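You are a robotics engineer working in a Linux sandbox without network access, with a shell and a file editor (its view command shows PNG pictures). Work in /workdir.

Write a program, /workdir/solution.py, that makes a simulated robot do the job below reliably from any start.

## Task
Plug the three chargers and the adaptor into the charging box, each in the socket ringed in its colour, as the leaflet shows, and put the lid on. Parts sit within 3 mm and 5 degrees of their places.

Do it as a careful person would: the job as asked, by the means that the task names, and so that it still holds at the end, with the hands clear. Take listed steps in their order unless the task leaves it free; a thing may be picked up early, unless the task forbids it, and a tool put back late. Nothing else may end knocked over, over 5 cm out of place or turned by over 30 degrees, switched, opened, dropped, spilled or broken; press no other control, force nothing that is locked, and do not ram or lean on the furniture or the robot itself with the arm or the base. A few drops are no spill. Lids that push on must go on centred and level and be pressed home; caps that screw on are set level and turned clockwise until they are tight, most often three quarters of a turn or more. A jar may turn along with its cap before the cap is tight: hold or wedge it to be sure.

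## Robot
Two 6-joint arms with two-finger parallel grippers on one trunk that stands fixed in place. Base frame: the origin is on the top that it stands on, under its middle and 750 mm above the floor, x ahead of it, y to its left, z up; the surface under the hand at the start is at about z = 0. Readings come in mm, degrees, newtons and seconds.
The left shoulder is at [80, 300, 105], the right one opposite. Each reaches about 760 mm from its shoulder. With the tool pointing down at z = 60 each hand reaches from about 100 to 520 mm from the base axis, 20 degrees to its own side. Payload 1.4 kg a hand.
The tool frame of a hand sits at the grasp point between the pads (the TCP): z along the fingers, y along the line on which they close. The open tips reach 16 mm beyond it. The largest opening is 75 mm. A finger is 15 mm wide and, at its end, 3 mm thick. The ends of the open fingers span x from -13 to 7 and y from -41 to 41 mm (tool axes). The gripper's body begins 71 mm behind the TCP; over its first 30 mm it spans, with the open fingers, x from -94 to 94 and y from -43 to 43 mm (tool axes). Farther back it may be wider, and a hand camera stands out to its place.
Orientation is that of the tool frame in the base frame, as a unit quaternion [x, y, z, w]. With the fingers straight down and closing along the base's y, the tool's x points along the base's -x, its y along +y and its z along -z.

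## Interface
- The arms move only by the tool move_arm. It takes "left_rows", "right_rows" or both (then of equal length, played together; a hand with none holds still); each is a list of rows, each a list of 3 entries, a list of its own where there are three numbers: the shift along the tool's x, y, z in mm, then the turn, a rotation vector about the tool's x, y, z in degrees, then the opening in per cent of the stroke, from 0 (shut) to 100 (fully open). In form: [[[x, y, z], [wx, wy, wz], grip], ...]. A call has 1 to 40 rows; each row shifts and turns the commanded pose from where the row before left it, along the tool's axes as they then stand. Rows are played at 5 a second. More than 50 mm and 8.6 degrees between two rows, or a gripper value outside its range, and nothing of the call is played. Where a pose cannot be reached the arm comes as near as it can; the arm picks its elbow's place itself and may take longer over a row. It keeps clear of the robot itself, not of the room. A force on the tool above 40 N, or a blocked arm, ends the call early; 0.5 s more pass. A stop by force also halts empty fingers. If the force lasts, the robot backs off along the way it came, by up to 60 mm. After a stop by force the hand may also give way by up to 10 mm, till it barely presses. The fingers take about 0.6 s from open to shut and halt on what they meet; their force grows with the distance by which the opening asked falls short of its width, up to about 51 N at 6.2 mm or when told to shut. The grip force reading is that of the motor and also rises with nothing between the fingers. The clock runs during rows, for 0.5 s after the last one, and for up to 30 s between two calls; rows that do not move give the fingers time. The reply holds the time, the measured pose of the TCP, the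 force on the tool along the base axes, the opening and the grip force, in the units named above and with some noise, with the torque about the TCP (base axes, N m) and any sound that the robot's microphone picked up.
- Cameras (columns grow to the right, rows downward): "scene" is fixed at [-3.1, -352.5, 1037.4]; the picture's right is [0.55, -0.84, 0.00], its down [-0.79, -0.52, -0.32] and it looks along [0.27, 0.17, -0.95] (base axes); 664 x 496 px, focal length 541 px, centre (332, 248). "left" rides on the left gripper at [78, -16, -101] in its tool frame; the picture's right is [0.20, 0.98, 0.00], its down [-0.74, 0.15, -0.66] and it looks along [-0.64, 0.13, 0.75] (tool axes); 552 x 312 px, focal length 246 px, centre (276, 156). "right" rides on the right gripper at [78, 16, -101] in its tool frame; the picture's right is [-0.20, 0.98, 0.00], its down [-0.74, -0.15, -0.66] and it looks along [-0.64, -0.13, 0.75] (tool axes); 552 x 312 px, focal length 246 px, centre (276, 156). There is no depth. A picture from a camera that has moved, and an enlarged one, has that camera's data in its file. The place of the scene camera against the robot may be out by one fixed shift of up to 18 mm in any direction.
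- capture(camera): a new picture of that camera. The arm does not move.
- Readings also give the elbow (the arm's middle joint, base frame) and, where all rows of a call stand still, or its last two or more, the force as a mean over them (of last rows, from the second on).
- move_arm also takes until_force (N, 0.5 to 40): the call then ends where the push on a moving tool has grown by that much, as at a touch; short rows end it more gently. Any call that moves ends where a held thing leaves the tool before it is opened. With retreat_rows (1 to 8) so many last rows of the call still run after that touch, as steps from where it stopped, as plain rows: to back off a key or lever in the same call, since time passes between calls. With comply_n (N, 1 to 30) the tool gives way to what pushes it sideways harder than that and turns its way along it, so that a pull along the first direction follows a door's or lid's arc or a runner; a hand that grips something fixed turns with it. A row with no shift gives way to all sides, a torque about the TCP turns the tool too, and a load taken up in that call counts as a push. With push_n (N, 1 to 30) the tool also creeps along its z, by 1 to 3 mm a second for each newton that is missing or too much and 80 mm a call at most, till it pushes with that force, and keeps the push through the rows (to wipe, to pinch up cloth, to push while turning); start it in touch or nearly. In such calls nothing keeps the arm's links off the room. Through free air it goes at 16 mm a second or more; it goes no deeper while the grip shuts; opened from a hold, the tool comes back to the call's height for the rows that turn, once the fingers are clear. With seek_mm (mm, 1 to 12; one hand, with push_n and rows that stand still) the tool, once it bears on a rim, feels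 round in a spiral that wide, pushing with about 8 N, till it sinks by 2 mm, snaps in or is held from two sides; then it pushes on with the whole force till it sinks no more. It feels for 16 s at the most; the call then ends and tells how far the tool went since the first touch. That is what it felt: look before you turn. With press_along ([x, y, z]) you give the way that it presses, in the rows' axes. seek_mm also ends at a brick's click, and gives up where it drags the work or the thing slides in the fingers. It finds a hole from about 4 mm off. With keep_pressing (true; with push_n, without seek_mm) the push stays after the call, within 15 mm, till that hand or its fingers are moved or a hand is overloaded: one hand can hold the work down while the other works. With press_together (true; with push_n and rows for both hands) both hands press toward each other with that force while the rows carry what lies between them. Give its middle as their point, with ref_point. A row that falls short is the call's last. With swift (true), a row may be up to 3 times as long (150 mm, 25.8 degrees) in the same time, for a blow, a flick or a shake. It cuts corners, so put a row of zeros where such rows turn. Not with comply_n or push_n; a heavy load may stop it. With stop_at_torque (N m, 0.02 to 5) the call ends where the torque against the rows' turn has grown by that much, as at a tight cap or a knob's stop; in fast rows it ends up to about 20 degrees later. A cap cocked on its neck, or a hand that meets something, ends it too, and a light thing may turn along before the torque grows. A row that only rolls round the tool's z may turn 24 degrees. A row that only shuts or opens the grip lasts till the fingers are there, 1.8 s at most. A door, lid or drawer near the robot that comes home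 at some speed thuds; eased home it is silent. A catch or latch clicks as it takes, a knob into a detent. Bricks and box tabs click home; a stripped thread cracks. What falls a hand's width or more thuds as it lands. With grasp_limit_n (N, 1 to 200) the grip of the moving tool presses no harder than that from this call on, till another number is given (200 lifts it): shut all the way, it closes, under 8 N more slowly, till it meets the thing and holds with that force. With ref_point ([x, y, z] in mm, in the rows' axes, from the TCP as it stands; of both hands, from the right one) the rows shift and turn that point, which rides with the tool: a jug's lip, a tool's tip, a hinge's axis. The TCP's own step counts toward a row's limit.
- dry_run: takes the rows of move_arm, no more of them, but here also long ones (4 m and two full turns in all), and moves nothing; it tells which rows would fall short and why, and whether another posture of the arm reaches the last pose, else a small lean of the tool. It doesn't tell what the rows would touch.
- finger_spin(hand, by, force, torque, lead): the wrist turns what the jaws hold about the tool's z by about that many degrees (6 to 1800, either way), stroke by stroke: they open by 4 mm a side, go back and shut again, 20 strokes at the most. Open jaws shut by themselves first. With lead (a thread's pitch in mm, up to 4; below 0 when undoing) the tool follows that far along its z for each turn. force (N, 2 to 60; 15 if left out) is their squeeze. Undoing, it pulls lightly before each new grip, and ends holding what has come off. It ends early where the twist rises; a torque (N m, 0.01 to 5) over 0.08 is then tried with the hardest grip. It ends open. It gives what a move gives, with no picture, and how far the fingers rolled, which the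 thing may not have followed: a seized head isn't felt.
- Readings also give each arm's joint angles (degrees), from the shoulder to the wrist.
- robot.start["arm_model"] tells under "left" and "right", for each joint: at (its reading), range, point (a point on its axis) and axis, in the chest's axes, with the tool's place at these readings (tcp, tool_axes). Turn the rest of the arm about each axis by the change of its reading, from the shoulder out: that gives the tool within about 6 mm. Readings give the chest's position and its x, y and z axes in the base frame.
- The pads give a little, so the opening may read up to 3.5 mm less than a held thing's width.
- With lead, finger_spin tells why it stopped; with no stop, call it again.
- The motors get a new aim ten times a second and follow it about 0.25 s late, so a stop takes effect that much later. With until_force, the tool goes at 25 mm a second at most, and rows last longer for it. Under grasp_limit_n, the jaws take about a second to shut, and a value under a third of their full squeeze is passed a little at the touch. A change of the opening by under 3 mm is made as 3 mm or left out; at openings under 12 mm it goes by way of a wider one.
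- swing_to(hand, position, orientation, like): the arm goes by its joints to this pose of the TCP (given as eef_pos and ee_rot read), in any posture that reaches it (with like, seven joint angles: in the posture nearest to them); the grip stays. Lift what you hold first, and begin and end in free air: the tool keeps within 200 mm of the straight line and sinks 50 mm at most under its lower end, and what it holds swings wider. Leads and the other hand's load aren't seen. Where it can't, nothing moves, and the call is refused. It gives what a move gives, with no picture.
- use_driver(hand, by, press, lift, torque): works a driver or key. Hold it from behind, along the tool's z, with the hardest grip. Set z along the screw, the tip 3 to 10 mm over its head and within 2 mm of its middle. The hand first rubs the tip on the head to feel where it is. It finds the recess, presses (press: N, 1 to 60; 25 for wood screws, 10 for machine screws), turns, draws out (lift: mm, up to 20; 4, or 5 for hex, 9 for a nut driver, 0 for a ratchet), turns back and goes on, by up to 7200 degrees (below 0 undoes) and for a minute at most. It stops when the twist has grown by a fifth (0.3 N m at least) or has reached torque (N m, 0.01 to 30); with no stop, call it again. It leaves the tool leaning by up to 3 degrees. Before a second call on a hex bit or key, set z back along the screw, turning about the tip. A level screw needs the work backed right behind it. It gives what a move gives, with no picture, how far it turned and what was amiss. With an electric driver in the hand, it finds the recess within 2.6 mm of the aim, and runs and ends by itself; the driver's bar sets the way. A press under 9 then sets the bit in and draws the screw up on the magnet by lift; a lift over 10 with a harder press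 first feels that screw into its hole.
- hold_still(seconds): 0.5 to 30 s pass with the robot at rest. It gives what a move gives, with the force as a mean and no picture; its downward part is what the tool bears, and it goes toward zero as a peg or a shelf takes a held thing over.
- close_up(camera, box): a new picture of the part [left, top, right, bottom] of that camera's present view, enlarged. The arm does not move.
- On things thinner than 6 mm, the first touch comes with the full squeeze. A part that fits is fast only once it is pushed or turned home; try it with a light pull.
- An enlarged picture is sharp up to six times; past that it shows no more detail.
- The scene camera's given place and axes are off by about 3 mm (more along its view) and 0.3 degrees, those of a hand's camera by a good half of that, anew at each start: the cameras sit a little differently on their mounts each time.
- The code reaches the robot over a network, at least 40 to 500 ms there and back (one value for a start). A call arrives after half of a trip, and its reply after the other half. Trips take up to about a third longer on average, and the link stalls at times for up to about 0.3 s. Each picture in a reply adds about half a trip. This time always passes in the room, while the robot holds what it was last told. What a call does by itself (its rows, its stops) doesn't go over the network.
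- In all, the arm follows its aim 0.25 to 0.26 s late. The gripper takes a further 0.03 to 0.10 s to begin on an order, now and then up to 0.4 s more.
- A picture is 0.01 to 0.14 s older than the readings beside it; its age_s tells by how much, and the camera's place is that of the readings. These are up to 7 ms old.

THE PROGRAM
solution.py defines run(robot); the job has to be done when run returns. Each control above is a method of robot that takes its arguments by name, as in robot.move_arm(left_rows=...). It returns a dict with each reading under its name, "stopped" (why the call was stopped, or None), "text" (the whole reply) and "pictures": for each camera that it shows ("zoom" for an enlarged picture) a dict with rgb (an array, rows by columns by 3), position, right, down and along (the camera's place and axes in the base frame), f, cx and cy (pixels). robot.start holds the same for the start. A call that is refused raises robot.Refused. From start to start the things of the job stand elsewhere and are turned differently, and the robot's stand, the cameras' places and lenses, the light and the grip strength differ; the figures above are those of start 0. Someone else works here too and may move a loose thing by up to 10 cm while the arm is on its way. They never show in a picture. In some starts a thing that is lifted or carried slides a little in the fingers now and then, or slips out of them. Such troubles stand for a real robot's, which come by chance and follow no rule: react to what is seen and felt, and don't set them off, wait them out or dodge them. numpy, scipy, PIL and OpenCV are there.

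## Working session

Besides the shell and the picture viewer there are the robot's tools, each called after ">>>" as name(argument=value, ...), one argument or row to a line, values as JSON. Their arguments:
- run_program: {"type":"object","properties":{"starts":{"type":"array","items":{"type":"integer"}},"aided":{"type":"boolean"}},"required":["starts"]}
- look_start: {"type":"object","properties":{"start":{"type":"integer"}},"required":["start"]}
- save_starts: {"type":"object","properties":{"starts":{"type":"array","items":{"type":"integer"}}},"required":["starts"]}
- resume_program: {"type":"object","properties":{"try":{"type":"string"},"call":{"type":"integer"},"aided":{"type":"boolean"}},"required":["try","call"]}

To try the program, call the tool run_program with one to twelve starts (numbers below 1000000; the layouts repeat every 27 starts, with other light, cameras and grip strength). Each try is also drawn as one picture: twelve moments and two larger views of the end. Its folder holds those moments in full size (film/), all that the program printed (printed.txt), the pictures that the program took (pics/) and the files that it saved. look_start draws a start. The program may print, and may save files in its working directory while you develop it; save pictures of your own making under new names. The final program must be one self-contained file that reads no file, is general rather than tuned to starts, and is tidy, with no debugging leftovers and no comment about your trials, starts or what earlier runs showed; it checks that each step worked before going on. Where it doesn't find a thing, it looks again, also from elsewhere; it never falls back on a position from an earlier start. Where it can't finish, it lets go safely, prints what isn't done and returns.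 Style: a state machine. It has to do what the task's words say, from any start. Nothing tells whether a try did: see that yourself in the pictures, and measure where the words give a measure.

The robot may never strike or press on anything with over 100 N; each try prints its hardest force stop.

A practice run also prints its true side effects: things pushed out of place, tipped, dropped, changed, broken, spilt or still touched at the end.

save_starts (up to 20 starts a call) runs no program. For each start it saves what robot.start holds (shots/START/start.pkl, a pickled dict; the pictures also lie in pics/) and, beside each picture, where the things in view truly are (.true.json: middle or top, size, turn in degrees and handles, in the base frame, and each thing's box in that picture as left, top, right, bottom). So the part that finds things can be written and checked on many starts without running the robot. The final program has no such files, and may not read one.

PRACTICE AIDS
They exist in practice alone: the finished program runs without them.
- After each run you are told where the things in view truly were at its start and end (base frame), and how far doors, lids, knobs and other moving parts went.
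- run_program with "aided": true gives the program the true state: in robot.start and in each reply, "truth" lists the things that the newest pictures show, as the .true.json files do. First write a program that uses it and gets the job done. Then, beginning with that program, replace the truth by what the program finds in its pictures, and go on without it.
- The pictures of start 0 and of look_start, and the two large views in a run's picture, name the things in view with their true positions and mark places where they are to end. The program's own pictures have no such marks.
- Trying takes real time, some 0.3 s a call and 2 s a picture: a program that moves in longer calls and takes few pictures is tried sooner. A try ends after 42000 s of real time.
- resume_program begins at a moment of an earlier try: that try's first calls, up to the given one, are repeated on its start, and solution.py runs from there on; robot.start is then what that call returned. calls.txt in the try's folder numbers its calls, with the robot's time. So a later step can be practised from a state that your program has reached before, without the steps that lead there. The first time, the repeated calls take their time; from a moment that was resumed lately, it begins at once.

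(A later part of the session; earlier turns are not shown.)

>>> run_program(
  starts=[483],
  aided=true,
)

```text
start 483: the program ran to its end; ended at 1863 s after 529 calls; force stops 0; side effects: none; picture: runs/092_start483/film.png
truly, at the start (base frame, mm): blue charger middle [404.0, -4.0, 13.0], turned 81.0 degrees; black charger middle [123.0, 54.0, 17.0], turned -157.0 degrees; pink charger middle [38.0, -126.0, 14.0], turned -3.0 degrees; grey adaptor middle [275.0, -258.0, 20.0], turned 45.0 degrees; charging box lid middle [307.0, 341.0, 18.0], turned -5.0 degrees; battery cover middle [350.0, 450.0, 8.0], turned -105.0 degrees; charger holder middle [320.0, -155.0, 14.0], turned -90.0 degrees; leaflet middle [599.0, 200.0, 133.0], turned -91.0 degrees; charging box cord middle [543.0, -148.0, 21.0]; camera battery middle [230.0, 460.0, 14.0], turned -15.0 degrees; charging box middle [270.0, 80.0, 41.0], turned -90.0 degrees; camera body middle [337.0, 534.0, 18.0], turned -78.0 degrees; charging box plug middle [687.0, -220.0, 160.0], turned -90.0 degrees; steel thumb nut middle [225.0, 550.0, 8.0], turned 90.0 degrees; leaflet middle [559.0, 690.0, 133.0], turned -90.0 degrees
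truly, at the end (base frame, mm): blue charger middle [270.0, 168.0, 43.0], turned -90.0 degrees; black charger middle [270.0, 116.0, 46.0], turned 90.0 degrees; pink charger middle [35.0, -62.0, 14.0], turned -69.0 degrees; grey adaptor middle [275.0, -258.0, 20.0], turned 45.0 degrees; charging box lid middle [307.0, 341.0, 18.0], turned -5.0 degrees; camera battery middle [230.0, 460.0, 14.0], turned -15.0 degrees; steel thumb nut middle [225.0, 550.0, 8.0], turned 90.0 degrees; battery cover middle [350.0, 450.0, 8.0], turned -105.0 degrees; charger holder middle [320.0, -154.0, 14.0], turned -90.0 degrees; charging box cord middle [543.0, -148.0, 21.0]; charging box middle [270.0, 80.0, 41.0], turned -90.0 degrees; leaflet middle [559.0, 690.0, 133.0], turned -90.0 degrees
setback set_down the right arm was stopped in row 14 (right hand): the held thing left the tool; the commanded pose is now the measured one; setback withdraw the pink part has slipped out; setback choose the pink part cannot be taken where it lies; setback choose the pink part cannot be taken where it lies; setback choose the pink part cannot be taken where it lies; setback choose the pink part cannot be taken where it lies; setback choose the pink part cannot be taken where it lies; setback choose the pink part cannot be taken where it lies; setback choose the pink part cannot be taken where it lies; setback choose the pink part cannot be taken where it lies; setback choose the pink part cannot be taken where it lies; setback choose the pink part cannot be taken where it lies; setback choose the pink part cannot be taken where it lies; setback choose the pink part cannot be taken where it lies; setback choose the pink part cannot be taken where it lies; setback choose the pink part cannot be taken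 where it lies; setback choose the pink part cannot be taken where it lies; setback choose the pink part cannot be taken where it lies; setback choose the pink part cannot be taken where it lies; setback choose the pink part cannot be taken where it lies; setback inspect neither arm can take the pink part; Giving up: neither arm can take the pink part.
Not done: the pink part, the grey part, the lid part.
```

```bash
cd /workdir; grep -n "==\|SETBACK" runs/092_start483/log.txt | sed -n 30,75p | cut -c1-150; ls runs/092_start483/ | grep snap | sed -n 40,70p | tr '\n' ' '
```

```text
132:[157] == bring  t=291 real=242
133:[158] == set_down table [ 380. -239.   17.] tilt 8 q[-4. 13. 24. 51.  6. 87.] t=291 real=249
137:[165] == choose  t=305 real=257
138:[165] == inspect  t=305 real=258
140:[168] == choose  t=310 real=262
141:[169] == take black right w40 tilt 35 q[-16.  24.  23.  50.  32.  71.] t=310 real=264
148:[182] == bring  t=326 real=274
149:[183] == set_down holder [ 335. -157.   28.] tilt -53 q[  9.   1.  37.  38.  50. -75.] t=326 real=277
159:[199] == choose  t=359 real=304
160:[199] == inspect  t=359 real=305
163:[203] == choose  t=366 real=311
164:[204] == take black right w40 tilt -14 q[ 30.   7.  22.  51.  10. -57.] t=366 real=313
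172:[214] == bring  t=381 real=321
173:[215] == insert socket [271. 114.  34.] tilt -14 q[ 65.  43. -32.  69. -15.  66.] t=381 real=323
191:[233] == push_home  t=405 real=344
194:[241] == check_plug  t=418 real=356
196:[242] == next_part  t=418 real=357
197:[242] == choose  t=418 real=357
198:[242] == inspect  t=418 real=360
200:[245] == choose  t=430 real=367
201:[246] == take pink right w36 tilt -7 q[102. -17.  51.  45.  -4.  15.] t=430 real=373
209:[256] == bring  t=452 real=383
210:[257] == set_down table [ 380. -241.   14.] tilt -8 q[ 12.  13.  22.  50.   6. -77.] t=452 real=388
212:[258] !! SETBACK the right arm was stopped in row 14 (right hand): the held thing left the tool; the commanded pose is now the measured one
213:[258] == withdraw  t=459 real=391
214:[262] !! SETBACK the pink part has slipped out
215:[262] == withdraw  t=464 real=393
216:[267] == choose  t=470 real=396
217:[267] == survey  t=470 real=396
221:[273] == choose  t=476 real=408
222:[273] == inspect  t=476 real=435
224:[276] == choose  t=515 real=450
225:[276] !! SETBACK the pink part cannot be taken where it lies
226:[276] == withdraw  t=515 real=475
227:[280] == choose  t=546 real=488
228:[280] == survey  t=546 real=488
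232:[286] == choose  t=552 real=500
233:[286] == inspect  t=552 real=526
235:[289] == choose  t=589 real=540
236:[289] !! SETBACK the pink part cannot be taken where it lies
237:[289] == withdraw  t=589 real=567
238:[293] == choose  t=621 real=580
239:[293] == survey  t=621 real=580
243:[299] == choose  t=626 real=592
244:[299] == inspect  t=626 real=619
246:[302] == choose  t=666 real=635
snap_203_choose.bin snap_204_take.bin snap_214_bring.bin snap_215_insert.bin snap_233_push_home.bin snap_241_check_plug.bin snap_242_choose.bin snap_242_inspect.bin snap_242_next_part.bin snap_245_choose.bin snap_246_take.bin snap_256_bring.bin snap_257_set_down.bin snap_258_withdraw.bin snap_262_withdraw.bin snap_267_choose.bin snap_267_survey.bin snap_273_choose.bin snap_273_inspect.bin snap_276_choose.bin snap_276_withdraw.bin snap_280_choose.bin snap_280_survey.bin snap_286_choose.bin snap_286_inspect.bin snap_289_choose.bin snap_289_withdraw.bin snap_293_choose.bin snap_293_survey.bin snap_299_choose.bin snap_299_inspect.bin 
```

View /workdir/runs/092_start483/film.png

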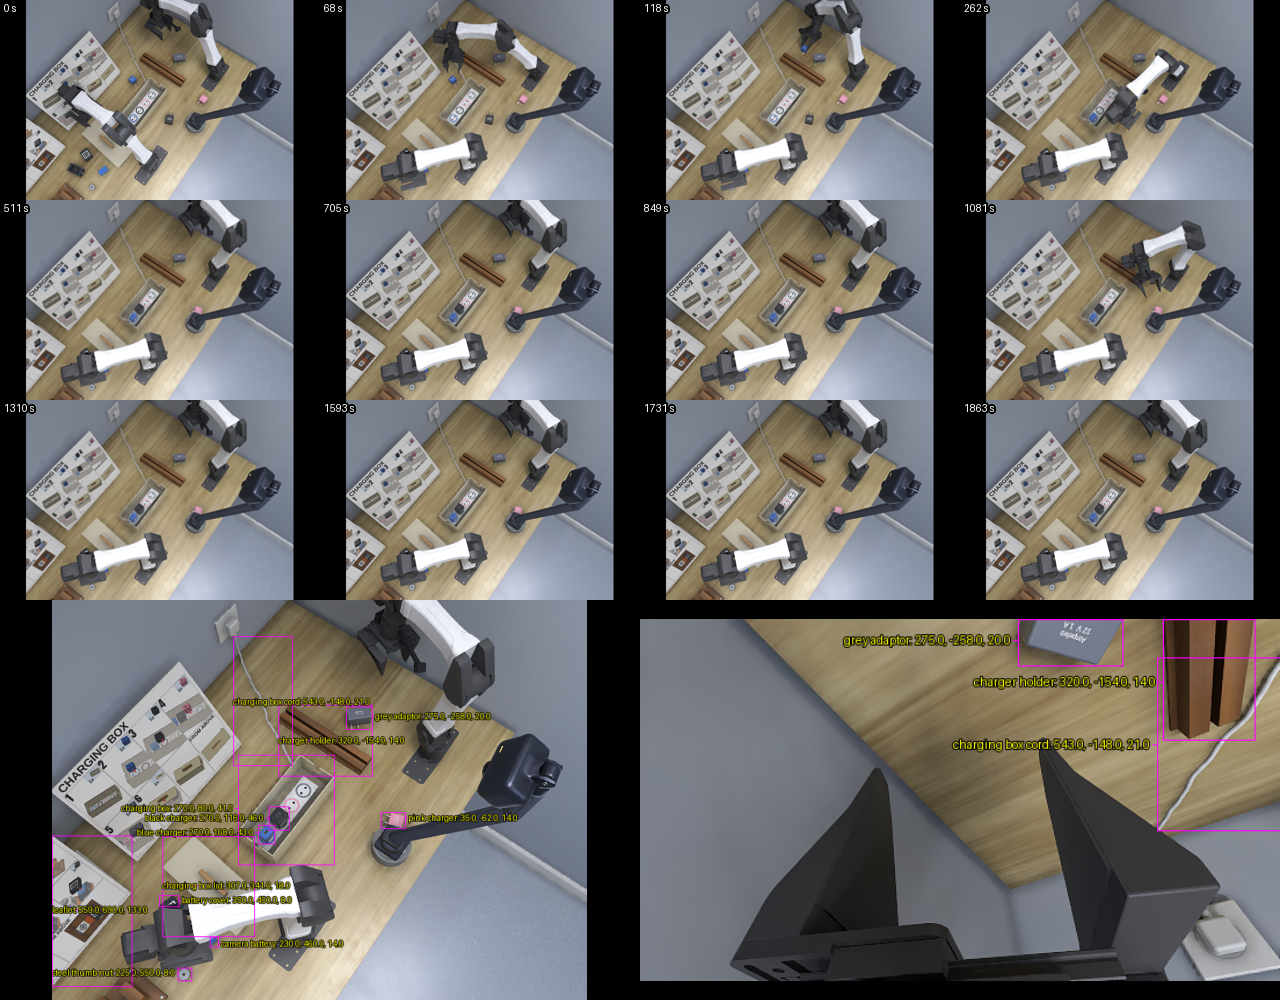

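```bash
cd /workdir && sed -n 1338,1664p solution.py
```

```text
    def distance(self, points, radii, solids):
        """Room (n) that rows of balls (n, m, 3) have from the solids, the leaflet and the walls."""
        room = (self.table.room(points) - radii).min(1)
        low, high = (points - radii[:, None]).min(1), (points + radii[:, None]).max(1)
        for block in solids:
            corners = block.corners()
            near = ((low < corners.max(0) + 40) & (high > corners.min(0) - 40)).all(1)
            if near.any():
                room[near] = np.minimum(room[near], (block.distance(points[near]) - radii).min(1))
        return np.minimum(room, 40.0)

    def room_for(self, thing, where, without=()):
        """Room that a thing would have in a pose."""
        points = carry(where, thing.surface())[None]
        return self.distance(points, np.zeros(points.shape[1]), self.solids([thing, *without]))[0]

    def room(self, arm, q, opening, without=(), load=None):
        """Room from the things and height over the table at each of the joint readings q."""
        points, radii = arm.balls(q, opening)
        points, radii = points[:, :-SHOULDER_BALLS], radii[:-SHOULDER_BALLS]
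        room = leave_to_go(arm.side, np.atleast_2d(q))
        if load is not None:
            points = np.concatenate([points, carry(arm.tool(np.atleast_2d(q)), load)], 1)
            radii = np.r_[radii, np.zeros(len(load))]
        for other in self.arms.values():
            if other is not arm:
                centres, sizes = other.balls(other.home, STROKE)
                for centre, size in zip(centres[0, sizes > 20], sizes[sizes > 20]):
                    apart = np.linalg.norm(points[:, radii > 15] - centre, axis=-1)
                    room = np.minimum(room, (apart - radii[radii > 15] - size - 25).min(1))
        room = np.minimum(room, self.distance(points, radii, self.solids(without)))
        return room, (points[..., 2] - radii).min(1)


def raised(world, arm, q, height, gain=0.0):
    """Joint readings that lift the tool straight up; it leans and drifts only to keep or gain margin."""
    ways = np.array(sorted(itertools.product((0, 4, 9, 15), (0, -8, 8), np.arange(-6, 12, 1.5)), key=np.linalg.norm))
    path = [q]
    while (tool := arm.tool(path[-1]))[2, 3] < height - 1:
        outward, rise = spin(2, path[-1][0])[:3, :3], min(15, height - tool[2, 3])
        steps = [np.r_[outward @ (out, aside, rise), outward @ (0, -math.radians(lean), 0)]
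                 for out, aside, lean in ways]
        options = arm.solve(np.array([nudged(tool, step) for step in steps]))
        fine = arm.margin(options) >= min(2.5 + 4 * gain, arm.margin(path[-1]) + gain)
        options = options[fine]
        if len(options) and not fine[0]:
            room = world.room(arm, np.vstack([path[-1], options]), arm.width(), load=arm.load())[0]
            options = options[room[1:] > min(room[0] - 1, 6)]
        if not len(options):
            break
        path.append(options[0])
    return path


def route(world, arm, goal, wanted=20.0):
    """Rows to the joint readings `goal` along the lowest path with room to spare."""
    start, load, opening = arm.joints(), arm.load(), arm.width()

    def drawn_in(q, posture):
        return np.r_[q[0], np.radians(posture), q[4:]]

    def candidates():
        yield [start, goal]
        climbs = [np.array(raised(world, arm, q, 240)) for q in (start, goal)]
        ends = [[list(climb[:1 + (arm.tool(climb)[:, 2, 3] < height - 7).sum()]) for climb in climbs]
                for height in (85, 115, 145, 185, 240)]
        for posture, (up, down) in itertools.product((None, (0, 8, 62), (-15, 10, 55), (-35, 25, 50)), ends):
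            yield up + ([drawn_in(q, posture) for q in (up[-1], down[-1])] if posture else []) + down[::-1]
        for up, down in ends * 60:
            via = up[-1] + world.chance.uniform(-0.2, 1.2, 6) * (down[-1] - up[-1]) + world.chance.normal(0, 0.2, 6)
            if best_spare < -7 and joint_margin(via) > 3:
                yield up + [via] + down[::-1]

    best, best_spare = None, -np.inf
    for corners in candidates():
        rows = in_rows(corners)
        fine = np.vstack([start, rows])
        fine = np.vstack([np.linspace(a, b, 4)[:-1] for a, b in zip(fine[:-1], fine[1:])])
        room, height = world.room(arm, fine, opening, load=load)
        room = np.array([room, height - CLUTTER, leave_to_go(arm.side, fine)])
        hand = carry(arm.tool(fine), [(0, 0, 0), (-96, 0, -75), (88, 0, -112)])[..., :2]
        near_ends = np.minimum(*[room[:, [end]] - 1.5 + 0.15 * np.linalg.norm(hand - hand[end], axis=-1).max(1)
                                 for end in (0, -1)])
        spare = (room - np.minimum(near_ends, wanted)).min()
        if spare >= 0:
            return rows
        if spare > best_spare and (room >= np.minimum(near_ends, 3)).all():
            best, best_spare = rows, spare
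    if best is None:
        raise Setback(f"no free way for the {arm.side} arm")
    return best


def viewpoints(world, arm, targets, distances, clutter=CLUTTER):
    """Joint readings from which the arm's camera sees the targets over its fingers, and their costs."""
    point, mount = targets.mean(0), arm.mount()
    ray = mount[:3, :3] @ unit((0, -0.3, 1))
    tools = np.array([pose(None, point) @ turn("z", yaw) @ turn("y", 180 + tilt) @ pose(None, -mount[:3, 3] - far * ray)
                      for yaw in range(0, 360, 15) for tilt in range(-30, 41, 10) for far in distances])
    q = arm.solve(tools)
    tools, q = tools[joint_margin(q) > 3], q[joint_margin(q) > 3]
    if not len(q):
        return q, np.zeros(0)
    room, height = world.room(arm, q, arm.width(), load=arm.load())
    room = np.minimum(room, height - clutter)
    eyes = (tools @ mount)[:, :3, 3]
    slant = np.degrees(np.arccos(unit(eyes - point)[:, 2]))
    blocks = world.solids()
    hidden = [np.any([block.hides(eye, targets, 0.5) for block in blocks], 0).mean() for eye in eyes]
    costs = (slant / 40) ** 2 + 4 * np.array(hidden) + 15 / np.maximum(room, 1)
    safe = room > (15 if arm.sightings else 35)
    return q[safe], costs[safe]


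# ---------------------------------------------------------------- grasps and regrasps

class Grasp:
    """The tool's pose in a thing's frame, with the width that the fingers close on.

    A grasp with slack is a makeshift, often askew to the faces, and needs that much more width.
    """

    def __init__(self, frame, width, cost=0.0, slack=0.0):
        self.frame, self.width, self.cost, self.slack = frame, width, cost, slack

    def opening(self, spare):
        return min(STROKE, self.width + self.slack + 2 * spare)

    def squared(self, frame):
        """What becomes of a nearby tool pose when the fingers close and centre the thing."""
        closing = self.frame[:3, 1]
        along = unit(frame[:3, 2] - closing * (frame[:3, 2] @ closing))
        place = frame[:3, 3] + closing * ((self.frame[:3, 3] - frame[:3, 3]) @ closing)
        return pose(np.c_[np.cross(closing, along), closing, along], place)


def plug_grasps(plug, cramped):
    """Grasps across a plug's width or depth, from all round; where it is cramped, also by its edge."""
    grasps = []
    for axis, sign, angle in itertools.product((0, 1), (1, -1), range(-178, 180, 4)):
        closing, sideways = sign * np.eye(3)[axis], np.eye(3)[1 - axis]
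        along = math.sin(math.radians(angle)) * sideways - math.cos(math.radians(angle)) * np.eye(3)[2]
        across = np.cross(closing, along)
        middle = plug.middle if axis == 0 else plug.middle * (0.5, 1, 1)
        inside = plug.size / 2 - 5.0 - 6.5 * np.abs(across)
        places = [(10, 0, 0.0)] + [(3, 0, 0.2), (-1, 0, 0.6)] * (abs(angle) < 32)
        places += [(0, 0, 1.0), (2, -8, 1.5), (2, 8, 1.5)] * cramped
        for depth, aside, cost in places:
            tip = middle + np.clip(depth * along + aside * across, -inside, inside)
            frame = pose(np.c_[across, closing, along], tip - FINGER_TIP * along)
            grasps.append(Grasp(frame, plug.size[axis], cost))
    return grasps


def skewed(grasps):
    """Grasps that lean or turn off the faces: good only for moving a plug out of a tight place."""
    return [Grasp(grasp.frame @ shift(z=8) @ turn("x", lean) @ turn("z", yaw) @ shift(z=-8), grasp.width,
                  grasp.cost + 2, slack=(abs(lean) + abs(yaw)) / 3)
            for grasp in grasps for lean in (-20, -10, 0, 10, 20) for yaw in (-16, 0, 16) if lean or yaw]


def lengthwise(plug):
    """Grasps from a plug's top to its face beside the pins: good only for moving it out of a narrow gap."""
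    grasps = []
    for sign, side, tilt in itertools.product((1, -1), (1, -1), np.radians(range(-36, 37, 4))):
        closing, along = np.array([0, 0, sign]), np.array([math.sin(tilt), -side * math.cos(tilt), 0])
        tip = plug.middle + (0, side * (4.5 + 6.5 * abs(along[0])), 0)
        frame = pose(np.c_[np.cross(closing, along), closing, along], tip - FINGER_TIP * along)
        grasps.append(Grasp(frame, plug.size[2], 2.0, slack=1.0))
    return grasps


def top_presses(plug):
    """Poses of the shut fingers on a plug's top, over its pins."""
    return [Grasp(shift(z=plug.size[2]) @ turn("z", yaw) @ turn("y", 180 + tilt) @ shift(z=-FINGER_TIP), 0.0)
            for yaw in range(0, 360, 15) for tilt in range(-24, 25, 4)]


def lid_grasps():
    """Grasps across the middle of the lid's handle."""
    tip = shift(z=LID_TOP + 6)
    return [Grasp(tip @ turn("z", yaw) @ turn("y", 180 + tilt) @ shift(z=-FINGER_TIP), HANDLE_WIDTH)
            for yaw in (0, 180) for tilt in range(-36, 37, 4)]


class Station:
    """A pose in which a thing can rest: on the table, in the holder, in its socket or on the box's rim."""

    # The tool's tilt there, above 0 with the camera up; "top" is a plug in its socket, pressed from above.
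    TILTS = {"table": (-63, 52), "holder": (-63, 52), "socket": (-31, 3), "top": (-25, 25), "rim": (-37, 37)}
    PUSHES = {"socket": 42.0, "top": 42.0, "rim": 28.0}  # N, as commanded

    def __init__(self, kind, where, cost=0.0):
        self.kind, self.pose, self.cost = kind, where, cost
        self.final = kind in self.PUSHES


def grasp_costs(world, arm, thing, stations, grasps, leeway=0.0, lowest=1.5):
    """How awkward each grasp is at each station; infinite where it cannot be made.

    Leeway (mm and degrees) is taken off the margins that are kept to the things and the joints' limits.
    The hand stays higher than `lowest` over the table.
    """
    frames = np.array([grasp.frame for grasp in grasps])
    costs = np.full((len(stations), len(grasps)), np.inf)
    widths = np.array([grasp.opening(0) for grasp in grasps])
    square = np.array([not grasp.slack for grasp in grasps])
    batches = itertools.groupby(range(len(stations)), lambda i: (stations[i].kind, i * len(grasps) // 20000))
    for (kind, _), batch in batches:
        rows = np.array(list(batch))
        tools = np.array([stations[i].pose for i in rows])[:, None] @ frames
        tilt = np.degrees(np.arctan2(tools[..., 2, 0], -tools[..., 2, 2]))
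        low, high = Station.TILTS[kind]
        level = np.abs(tools[..., 2, 1]) < 0.45
        i, j = np.nonzero(level & (tilt > low) & (tilt < high) & (square | (kind == "table")))
        if not len(i):
            continue
        tools, tilt = tools[i, j], tilt[i, j]
        q = arm.solve(tools)
        above = arm.solve(shift(z=20 if kind == "rim" else 35) @ tools)
        margin = np.minimum(joint_margin(q), arm.margin(above)) + leeway / 2
        for width in np.unique(widths):
            k = np.flatnonzero((margin > 3) & (widths[j] == width))
            if not len(k):
                continue
            opening = min(STROKE, width + (5 if kind == "socket" else 9))
            room, height = world.room(arm, q[k], opening, without=[thing])
            room = room + leeway
            cost = 1 + 3 / np.maximum(room, 0.1) + 2 / (margin[k] - 2) + 1 / np.maximum(height + 1.5 - lowest, 0.1)
            if kind in Station.PUSHES:
                pressed = q[k] + Station.PUSHES[kind] * push_lead(q[k], (0, 0, 20))
                cost += np.clip((4 - arm.margin(pressed)) / 4, 0, 6)
            if kind == "socket":
                pins_abreast = np.abs(frames[j[k], 0, 1]) > 0.7
                pins_hidden = frames[j[k], 0, 0] * thing.middle[0] > 8
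                cost += np.where(pins_abreast, ((tilt[k] + 14) / 14) ** 2, 1 + ((tilt[k] + 22) / 14) ** 2) + pins_hidden
            else:
                cost += (tilt[k] / (25 if kind in Station.PUSHES else 70)) ** 2
            for shunned_arm, tool, penalty in world.shunned:
                near = np.linalg.norm((tools[k] - tool)[:, :3] * (90, 90, 90, 1), axis=(1, 2)) < 22
                cost += np.where(near & (shunned_arm is arm), penalty, 0)
            costs[rows[i[k]], j[k]] = np.where((room > 1.0) & (height > lowest), cost, np.inf)
    return costs + [grasp.cost for grasp in grasps] + [[station.cost] for station in stations]


class Regrasps:
    """The cheapest chain of grasps and stations that brings a plug or the lid to its seat."""

    # By way of the table, leeway, with skewed grasps, and the cost from which on that is called for.
    EFFORTS = ((False, 0.0, False, 0), (True, 0.0, False, 11), (True, 3.0, False, 19),
               (True, 1.5, True, 30), (True, 5.0, False, np.inf))

    def __init__(self, world, thing, with_table, leeway, askew):
        self.world, self.thing, self.arms, self.leeway = world, thing, list(world.arms.values()), leeway
        if thing is world.lid:
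            self.grasps = lid_grasps()
            self.stations = [Station("rim", seat) for seat in world.seats(thing)]
        else:
            self.grasps = plug_grasps(thing, leeway > 0)
            self.stations = [Station("socket", seat) for seat in world.seats(thing)] + self.holder_stations()
            if askew:
                options, here = skewed(self.grasps[::3]) + lengthwise(thing), [Station("table", thing.pose)]
                costs = np.min([self.costs_for(arm, here, options)[0] for arm in self.arms], 0)
                self.grasps += [options[k] for k in np.argsort(costs)[:80]]
        self.stations += self.table_stations() if with_table else []
        self.costs = np.hstack([self.costs_for(arm, self.stations, self.grasps) for arm in self.arms])
        self.remaining = np.array([0 if station.final else np.inf for station in self.stations])
        for _ in range(4):
            self.onward = (self.costs + self.remaining[:, None]).min(0)
            self.remaining = np.minimum(self.remaining, (self.costs + self.onward).min(1))

    def costs_for(self, arm, stations, grasps):
        return grasp_costs(self.world, arm, self.thing, stations, grasps, self.leeway)

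    def holder_stations(self):
        holder, stations = self.world.holder, []
        if holder.pose is None:
            return []
        for x, yaw in itertools.product(range(-105, 106, 15), (0, 180)):
            where = holder.pose @ standing(x, 0, yaw, RAIL_TOP) @ shift(-self.thing.middle[0])
            if self.world.room_for(self.thing, where, [holder]) > 12:
                stations.append(Station("holder", where, abs(x) / 600))
        return stations

    def table_stations(self):
        """Free places on bare wood, near the way that the thing has to go."""
        world, thing = self.world, self.thing
        spots = world.table.bare_spots(60 if thing is world.lid else 40)
        flat = np.c_[spots, np.full(len(spots), 15.0)][:, None]
        spots = spots[world.distance(flat, np.array([45.0]), world.solids([thing])) > 12]
        toward = world.box if thing is world.lid or world.holder.pose is None else world.holder
        detour = sum(np.linalg.norm(spots - end.pose[:2, 3], axis=1) for end in (thing, toward))
        chosen = []
        for k in np.argsort(detour):
            if len(chosen) < 16 and all(np.linalg.norm(spots[k] - spots[c]) > 65 for c in chosen):
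                chosen.append(k)
        if thing is world.lid:
            rests = [standing(0, 0, yaw) for yaw in range(0, 360, 30)]
        else:
            faces = {"top": ("top", "back", "front"), "bottom": ("back", "front")}.get(thing.face(), (thing.face(),))
            rests = [thing.resting(face, 0, 0, yaw) for face in faces for yaw in range(0, 360, 30)]
        stations = [Station("table", shift(*spots[k]) @ rest, 0.5 + detour[k] / 1000) for k in chosen for rest in rests]
        if thing is world.lid:
            stations = [station for station in stations if world.room_for(thing, station.pose) > 15
                        and world.table.is_bare(carry(station.pose, thing.surface()))]
            stations += [Station("table", thing.first_pose), Station("table", thing.first_pose @ turn("z", 180))]
        return stations

    def first_grasp(self, favourite=None, bias=0.0):
        """Cost, arm and grasp with which to take the thing from where it is."""
        here = [Station("table", self.thing.pose)]
        total = self.onward + np.hstack([self.costs_for(arm, here, self.grasps)[0] + bias * (arm is not favourite)
                                         for arm in self.arms])
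        best = int(total.argmin())
        return total[best], self.arms[best // len(self.grasps)], self.grasps[best % len(self.grasps)]

    def next_station(self, arm, grasp, may_end=True):
        """Cost and station to which the arm best takes the thing that it holds with this grasp."""
        costs = grasp_costs(self.world, arm, self.thing, self.stations, [grasp], self.leeway, lowest=-6.0)
        total = costs[:, 0] + self.remaining
        total[[station.final and not may_end for station in self.stations]] = np.inf
        best = int(total.argmin())
        return total[best], self.stations[best]


# ---------------------------------------------------------------- the job
```

```bash
cd /workdir && cat dev/snap.py dev/upgrade.py dev/ed.py; sed -n 1,121p src/30_kinematics.py
```

```text
import sys,pickle,zlib,io; sys.path.insert(0,'/workdir/dev')
import sol; from sol import *
np.set_printoptions(precision=1,suppress=True,linewidth=170)
exec(open('/workdir/dev/upgrade.py').read())
def load(path):
    class U(pickle.Unpickler):
        def persistent_load(s,i): return None if i=='robot' else getattr(sol,i)
    job,n,calls,truth=U(io.BytesIO(zlib.decompress(open(path,'rb').read()))).load(); t=job.world.table
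    upgrade(job)
    if not hasattr(job.world,'chance'): job.world.chance=np.random.default_rng(0)
    job.truth=truth; return job
def tilt(T): return round(math.degrees(math.atan2(T[2,0],-T[2,2])))
def chain(job,p=None):
    w=job.world; p=p or job.part; keep=p.pose; out=''
    r=Regrasps(w,p,True,0,False)
    for k in range(5):
        c,arm,g=r.first_grasp()
        if not np.isfinite(c): out+=' NONE'; break
        c2,stn=r.next_station(arm,g); c0=grasp_costs(w,arm,p,[Station('table',p.pose)],[g])[0,0]; c1=grasp_costs(w,arm,p,[stn],[g])[0,0]
        out+=f"\n ({c:.1f}) {arm.side[0].upper()} w{g.width} {tilt(p.pose@g.frame)}[{c0:.1f}] > {stn.kind} {stn.pose[:2,3].round()} yaw {heading(stn.pose):.0f} {tilt(stn.pose@g.frame)}[{c1:.1f}] q{np.degrees(arm.solve(stn.pose@g.frame)).round()}"; p.pose=stn.pose
        if stn.final: break
    p.pose=keep; return out
if __name__=='__main__':
    for f in sys.argv[1:]: print(f,chain(load(f)))

def upgrade(job):
    w=job.world; t=w.table
    if not hasattr(t,'keep_off'): t.keep_off=12
    if not hasattr(t,'within'): t.find_ends()
    if not hasattr(job,'box_sighted'): job.box_sighted=not w.box.in_doubt
    for x in [w.box,w.holder,w.lid]+w.plugs:
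        if not hasattr(x,'merit'): x.merit=0.6 if x.pose is not None else 0

_up1=upgrade
def upgrade(job):
    t=job.world.table
    if not hasattr(t,'votes'): t.votes=t.bare.astype(int)-t.plain
    _up1(job)


_up2=upgrade
def upgrade(job):
    _up2(job)
    if not hasattr(job,'setbacks_before_hold'): job.setbacks_before_hold=job.setbacks
    for a in job.arms.values():
        if not hasattr(a,'as_taken'): a.as_taken=a.gripped
def sub(path,a,b,n=1):
    path='/workdir/src/'+path if '/' not in path else path
    s=open(path).read(); assert s.count(a)>=1,(path,a); open(path,'w').write(s.replace(a,b,n))
def between(path,a,b,new):
    path='/workdir/src/'+path if '/' not in path else path
    s=open(path).read(); i=s.index(a); j=s.index(b,i+1); open(path,'w').write(s[:i]+new+s[j:])
# ---------------------------------------------------------------- an arm's shape

BASES = {"left": np.array([60.0, 300.0, 0.0]), "right": np.array([60.0, -300.0, 0.0])}
SHOULDER, UPPER_ARM, FOREARM, WRIST = (20.0, 105.0), 264.0, (245.0, 60.0), 74.0
FLANGE = turn("y", 90) @ shift(44.0, 0, 166.3)
JOINT_LIMITS = np.radians([[-140, 140], [-80, 110], [-66, 85], [-88, 88], [-72, 72], [-118, 118]])
STIFFNESS = np.array([80, 80, 80, 10, 10, 10]) * 1e3  # of the joints, N mm a radian
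STROKE = 75.0
FINGER_BACK = ([-75, -56, -50, -32, 16], [-96, -96, -75, -48, -6])  # tool z, x of the slanted edge
FINGER_THICKNESS = ([-75, -52, -12, 16], [21, 21, 7, 3])
FINGER_FRONT, FINGER_TIP = 7.0, 16.0


def camera_mount(side):
    s = 1 if side == "right" else -1
    axes = [[-0.203 * s, 0.9792, 0], [-0.7385, -0.153 * s, -0.6567], [-0.643, -0.1333 * s, 0.7542]]
    return pose(Rotation.from_matrix(np.array(axes).T).as_matrix(), (77.8, 16.05 * s, -101.35))


def link_frames(q):
    """Frames of upper arm, forearm, wrist and tool over the arm's base, for joints (..., 6)."""
    q = np.moveaxis(np.asarray(q, float), -1, 0)
    upper = spin(2, q[0]) @ shift(SHOULDER[0], 0, SHOULDER[1]) @ spin(1, q[1])
    fore = upper @ shift(z=UPPER_ARM) @ spin(1, q[2])
    wrist = fore @ shift(FOREARM[0], 0, FOREARM[1]) @ spin(1, q[3])
    return upper, fore, wrist, wrist @ shift(WRIST) @ spin(2, q[4]) @ spin(0, q[5]) @ FLANGE


def solve_joints(tool):
    """Joints for tool poses (..., 4, 4) over the arm's base; NaN beyond its length."""
    hub = tool @ inverse(FLANGE)
    yaw = np.arctan2(hub[..., 1, 3], hub[..., 0, 3])
    hub = spin(2, -yaw) @ hub
    pitch = np.arctan2(-hub[..., 2, 0], hub[..., 0, 0])
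    out = hub[..., 0, 3] - SHOULDER[0] - WRIST * np.cos(pitch)
    up = hub[..., 2, 3] - SHOULDER[1] + WRIST * np.sin(pitch)
    span = np.hypot(out, up)
    cosine = (UPPER_ARM ** 2 + span ** 2 - math.hypot(*FOREARM) ** 2) / (2 * UPPER_ARM * span)
    lean = np.arctan2(out, up) - np.arccos(np.where(np.abs(cosine) <= 1, cosine, np.nan))
    slope = np.arctan2(UPPER_ARM * np.cos(lean) - up, out - UPPER_ARM * np.sin(lean))
    slope = slope + math.atan2(FOREARM[1], FOREARM[0])
    return np.stack([yaw, lean, slope - lean, pitch - slope,
                     np.arcsin(np.clip(hub[..., 1, 0], -1, 1)),
                     np.arctan2(-hub[..., 1, 2], hub[..., 1, 1])], -1)


def joint_margin(q):
    """Degrees to the nearest joint limit; negative where the joints cannot be had."""
    margin = np.minimum(q - JOINT_LIMITS[:, 0], JOINT_LIMITS[:, 1] - q).min(-1)
    return np.degrees(np.nan_to_num(margin, nan=-1.0))


def push_lead(q, point):
    """How far joints (..., 6) must be led for each newton that a point of the tool bears straight down.

    The joints are springs of unlike stiffness: a command that merely lies deeper would tip the tool.
    """
    nearby = np.asarray(q)[..., None, :] + 1e-4 * np.vstack([np.zeros(6), np.eye(6)])
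    heights = link_frames(nearby)[3][..., 2, :] @ np.r_[point, 1]
    return (heights[..., :1] - heights[..., 1:]) / 1e-4 / STIFFNESS


def in_rows(corners):
    """A path of joint readings cut into rows, with a short rest at each corner."""
    rows = []
    for a, b in zip(corners[:-1], corners[1:]):
        tools = link_frames(np.linspace(a, b, 9))[3]
        distance, angle = np.max([gap(s, t) for s, t in zip(tools[:-1], tools[1:])], 0) * 8
        count = math.ceil(max(distance / 35, angle / 7.5, 1e-6))
        rows += list(np.linspace(a, b, count + 1)[1:]) + [b] * (count > 1)
    return np.array(rows + [corners[-1]])


def hand_balls(side, opening):
    """Balls (x, y, z, radius) that fill the hand, swollen by the doubt about its turn."""
    balls = []
    for z in (14, 9, 3, -4, -12, -21, -31, -42, -54, -64):
        radius = np.interp(z, *FINGER_THICKNESS) / 2
        low, high = np.interp(z, *FINGER_BACK) + radius, FINGER_FRONT - radius
        for x in np.linspace(low, high, int((high - low) / (3 + radius)) + 2):
            balls += [(x, s * (opening / 2 + radius), z, radius) for s in (-1, 1)]
    balls += [(x, y, -80, 17) for x in np.linspace(-82, -7, 4) for y in (-30, -10, 10, 30)]
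    balls += [(-44, 0, -110, 31), (-44, 0, -140, 31), (-44, 0, -170, 36), (-86, 0, -104, 16)]
    lens = np.array([88, 18 if side == "right" else -18, -112])
    balls += [(*((1 - t) * np.array([-15, 0, -126]) + t * lens), 7) for t in np.linspace(0.15, 0.8, 6)]
    balls = np.array(balls + [(*lens, 17)], float)
    balls[:, 3] += 0.025 * np.linalg.norm(balls[:, :3], axis=1)
    return balls


LINK_BALLS = (np.array([(0, 0, UPPER_ARM, 50)] + [(0, 0, z, 42) for z in (220, 175, 130, 85, 40)]),
              np.array([(x, 0, FOREARM[1], 38) for x in np.linspace(45, FOREARM[0], 6)]),
              np.array([(40, 0, 20, 42), (68, 0, 44, 44)]))
SHOULDER_BALLS = 3  # so many of the upper arm's balls lie at its own shoulder


def leave_to_go(side, q):
    """By how many mm the robot, which keeps a hand off its own body, allows joint readings (..., 6)."""
    balls = [(x, s * y, z, radius) for s in (-1, 1)
             for x, y, z, radius in ((-8, 34, -19, 47), (-4, 51, -64, 43), (-55, 29, -63, 64))]
    balls = np.array(balls + [(83, 18 if side == "right" else -18, -118, 44)], float)
    upper, _, _, tool = link_frames(q)
    centres = carry(tool, balls[:, :3]) + BASES[side]
    body = [Block(base - (11, 79, 100), base + (11, 79, 54)) for base in BASES.values()] + [Post(np.eye(4), 10, 900)]
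    distances = [block.distance(centres) for block in body]
    distances.append(Post(np.eye(4), 18.5, UPPER_ARM).distance(carry(inverse(upper) @ tool, balls[:, :3])))
    return (np.min(distances, 0) - balls[:, 3]).min(-1)


def finger_outlines(opening, margin=1.5):
    """Corner points of convex pieces that cover the fingers and the palm in a picture."""
    pieces = []
    for s in (-1, 1):
        for levels in ((FINGER_TIP + margin, -12), (-12, -32, -52, -75)):
            pieces.append(np.array([
                (x, s * (opening / 2 + y), z) for z in levels
                for x in (FINGER_FRONT + margin, np.interp(z, *FINGER_BACK) - margin)
                for y in (-margin, np.interp(z, *FINGER_THICKNESS) + margin)]))
    return pieces + [Block((-96, -60, -75), (FINGER_FRONT, 60, -62)).corners()]
```

```bash
cd /workdir && cat src/40_arm.py
```

```text
# ---------------------------------------------------------------- moving an arm

class Arm:
    """One arm: its calibrated kinematics, what it holds, and its moves."""

    # Doubt about the joints' zeros, the base's place and lean, and the camera's place.
    DOUBT = np.r_[np.radians([2.0] * 6), 10, 10, 4, np.radians([0.4, 0.4, 0.05]), 1.2, 1.2, 1.2]

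    def __init__(self, link, side):
        self.link, self.side = link, side
        self.errors, self.sightings = np.zeros(len(self.DOUBT)), []
        self.opening = STROKE
        self.held = None
        self.as_taken = self.gripped = self.in_hand = None  # its pose at first, after its last slide, as last seen
        self.home = self.upright(50 if side == "left" else -20)
        self.aimed = self.joints()  # the command, as joint readings

    @staticmethod
    def upright(yaw):
        """Joint readings with the hand drawn in, high over the table."""
        return np.radians([yaw, -10, 8, 85, 0, 0])

    def reading(self, name):
        return self.link.readings[f"{self.side}_{name}"]

    def width(self):
        return float(self.reading("width"))

    def joints(self):
        read = pose(Rotation.from_quat(self.reading("ee_rot")).as_matrix(), self.reading("eef_pos"))
        return solve_joints(pose(None, -BASES[self.side]) @ read)

    def base(self, errors=None):
        return nudged(pose(None, BASES[self.side]), (self.errors if errors is None else errors)[6:12])

    def mount(self, errors=None):
        return pose(None, (self.errors if errors is None else errors)[12:]) @ camera_mount(self.side)

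    def tool(self, q=None, errors=None):
        """Where the tool truly is at these joint readings."""
        errors = self.errors if errors is None else errors
        return self.base(errors) @ link_frames((self.joints() if q is None else q) + errors[:6])[3]

    def solve(self, tool):
        return solve_joints(inverse(self.base()) @ tool) - self.errors[:6]

    def forget(self):
        self.errors, self.sightings = np.zeros(len(self.DOUBT)), []

    def calibrate(self, camera):
        """Refit the arm's errors, given where its camera truly is now."""
        self.sightings.append((self.joints(), camera))
        q = np.array([joints for joints, _ in self.sightings])
        seen = np.array([where for _, where in self.sightings])

        def misfit(scaled):
            errors = scaled * self.DOUBT
            tools, true = self.tool(q, errors), seen @ inverse(self.mount(errors))
            turns = Rotation.from_matrix(true[:, :3, :3] @ np.swapaxes(tools[:, :3, :3], 1, 2))
            misses = np.c_[(true - tools)[:, :3, 3] / 1.0, np.degrees(turns.as_rotvec()) / 0.3]
            return np.r_[(misses / (1 + misses ** 2 / 9) ** 0.25).ravel(), scaled]

        self.errors = least_squares(misfit, self.errors / self.DOUBT).x * self.DOUBT

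    def balls(self, q, opening):
        """Centres (n, m, 3) and radii (m) of the balls of hand and links, from the fingers to the shoulder."""
        *links, tool = [self.base() @ frame for frame in link_frames(np.atleast_2d(q) + self.errors[:6])]
        parts = [(tool, hand_balls(self.side, opening))] + list(zip(links[::-1], LINK_BALLS[::-1]))
        return (np.concatenate([carry(frame, balls[:, :3]) for frame, balls in parts], 1),
                np.concatenate([balls[:, 3] for _, balls in parts]))

    def load(self):
        """Points on what the hand holds, in the tool's frame, or None."""
        return None if self.held is None else carry(self.in_hand, self.held.surface())

    def may_have_slid(self, where):
        """Whether the held thing can have got to a pose: it slides out of the fingers, not into them."""
        across, _, along = (shift(z=-8) @ inverse(self.tool()) @ where @ inverse(self.as_taken) @ shift(z=8))[:3, 3]
        return along > 0.3 * abs(across) - 8

    def grip_value(self):
        return float(np.clip(100 * self.opening / STROKE, 0, 100))

    def rows(self, path):
        """A path of joint readings as steps of the tool from the present command."""
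        tools = link_frames(np.vstack([self.aimed, path]))[3]
        steps = inverse(tools[:-1]) @ tools[1:]
        turns = np.degrees(Rotation.from_matrix(steps[:, :3, :3]).as_rotvec())
        return [[step[:3, 3].round(3).tolist(), twist.round(3).tolist(), self.grip_value()]
                for step, twist in zip(steps, turns)]

    def play(self, path, **options):
        """Command a path of joint readings, one row each; returns why it stopped early, or None."""
        rows = self.rows(path)
        for first in range(0, len(rows), 40):
            stopped = self.link.move(self.side, rows[first:first + 40], **options)
            self.aimed = self.joints() if stopped else path[:first + 40][-1]
            if stopped or self.link.fell_short:
                return stopped
        return None

    def go(self, path):
        """Move through free air along a path that begins where the arm is."""
        stopped = self.play(np.vstack([in_rows([self.aimed, self.joints()])[:-1], path]))
        self.aimed = self.joints()
        if stopped:
            raise (Setback if "left the tool" in stopped else Blocked)(f"the {self.side} arm was {stopped}")

    def set_opening(self, opening):
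        self.opening = min(opening, STROKE)
        self.play([self.aimed] * 3)

    def line(self, goal, pace=20.0, **options):
        """Move the command straight on by as much as the tool lacks of a pose, by pace mm a row."""
        distance, angle = gap(self.tool(), goal)
        count = math.ceil(max(distance / pace, angle / 6, 1))
        start, step = self.tool(self.aimed), offset(self.tool(), goal)
        path = self.solve(np.array([nudged(start, step * k / count) for k in range(1, count + 1)]))
        if joint_margin(path[-1]) < -4 or np.isnan(path).any():
            raise Setback(f"the {self.side} arm cannot reach its aim")
        stopped = self.play(np.vstack([path, path[-1]]), **options)
        behind = gap(self.tool(self.aimed), self.tool())[0] > 16 and np.linalg.norm(self.reading("wrist_force")) < 4
        if behind or self.link.fell_short:
            self.aimed = self.joints()  # the robot has cut the command short
        return stopped

    def settle(self, goal, within=1.0, tries=4, pace=20.0):
        """Move to a pose and make up for the joints' friction, which is worst in height."""
        for _ in range(tries):
            miss = offset(self.tool(), goal)
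            if np.linalg.norm(miss * (1, 1, 0.4, 40, 40, 60)) < within:
                break
            stopped = self.line(goal, pace)
            if stopped:
                raise Setback(f"the {self.side} arm was stopped: {stopped}")
        if gap(self.tool(), goal)[0] > 9:
            raise Setback(f"the {self.side} arm stays short of its aim")

    def sink(self, goal):
        """Go down to a pose; returns whether the tool got near it without meeting anything."""
        for _ in range(2):
            if self.line(goal, 5, until_force=14):
                return False
            if self.tool()[2, 3] < goal[2, 3] + 11:
                return True
            if self.push() > 5:
                return False
        return False

    def margin(self, q):
        """How far joint readings lie inside what the arm can and may do, in degrees or mm."""
        return np.minimum(joint_margin(q), leave_to_go(self.side, np.nan_to_num(q)))

    def headroom(self, tool, most, least):
        """How far, between these heights, the tool can rise straight from a pose."""
        heights = np.linspace(most, min(most, least), 10)
        fine = self.margin(self.solve(np.array([shift(z=height) @ tool for height in heights]))) > 0.5
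        return heights[fine.argmax() if fine.any() else -1]

    def allows(self, goals):
        """Ask the robot to which of these joint readings it would go."""
        lead_in = np.linspace(self.aimed, goals[0], 7)[1:-1]
        return self.link.in_reach(self.side, self.rows(np.vstack([lead_in, goals])))[len(lead_in):]

    def steer(self, q, rows):
        """Move the command evenly to joint readings, whether or not the tool can follow."""
        rows = max(rows, len(in_rows([self.aimed, q])))
        return self.play(np.vstack([np.linspace(self.aimed, q, rows + 1)[1:], q, q]))

    def relax(self):
        """Take back what was commanded beyond where the tool has got to."""
        self.steer(self.joints(), 2)

    def push(self):
        """The force with which the tool bears down."""
        return float(self.reading("wrist_force")[2])


class Link:
    """The calls to the robot, its newest readings, and what it has heard."""

    def __init__(self, robot):
        self.robot, self.sounds = robot, ""
        self.fell_short = False  # whether the last move ended early, at a row that the robot would not go to
        self.readings = {name: value for name, value in robot.start.items() if name != "pictures"}

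    def move(self, side, rows, **options):
        try:
            reply = self.robot.move_arm(**{f"{side}_rows": rows}, **options)
        except self.robot.Refused as refusal:
            raise Setback(f"a move was refused: {refusal}") from None
        self.readings.update(reply)
        self.fell_short = "out of reach" in reply["text"]
        self.sounds += "".join(line for line in reply["text"].splitlines() if line.startswith("heard"))
        return reply["stopped"]

    def in_reach(self, side, rows):
        """For each row, whether the robot would get there."""
        try:
            short = re.search(r"short: row ([\d, ]+)", self.robot.dry_run(**{f"{side}_rows": rows})["text"])
        except self.robot.Refused as refusal:
            raise Setback(f"a dry run was refused: {refusal}") from None
        numbers = re.findall(r"\d+", short[1]) if short else []
        return np.array([str(k + 1) not in numbers for k in range(len(rows))])

    def picture(self, camera, box=None):
        if box is None:
            return self.robot.capture(camera=camera)["pictures"][camera]
        return self.robot.close_up(camera=camera, box=box)["pictures"]["zoom"]
```

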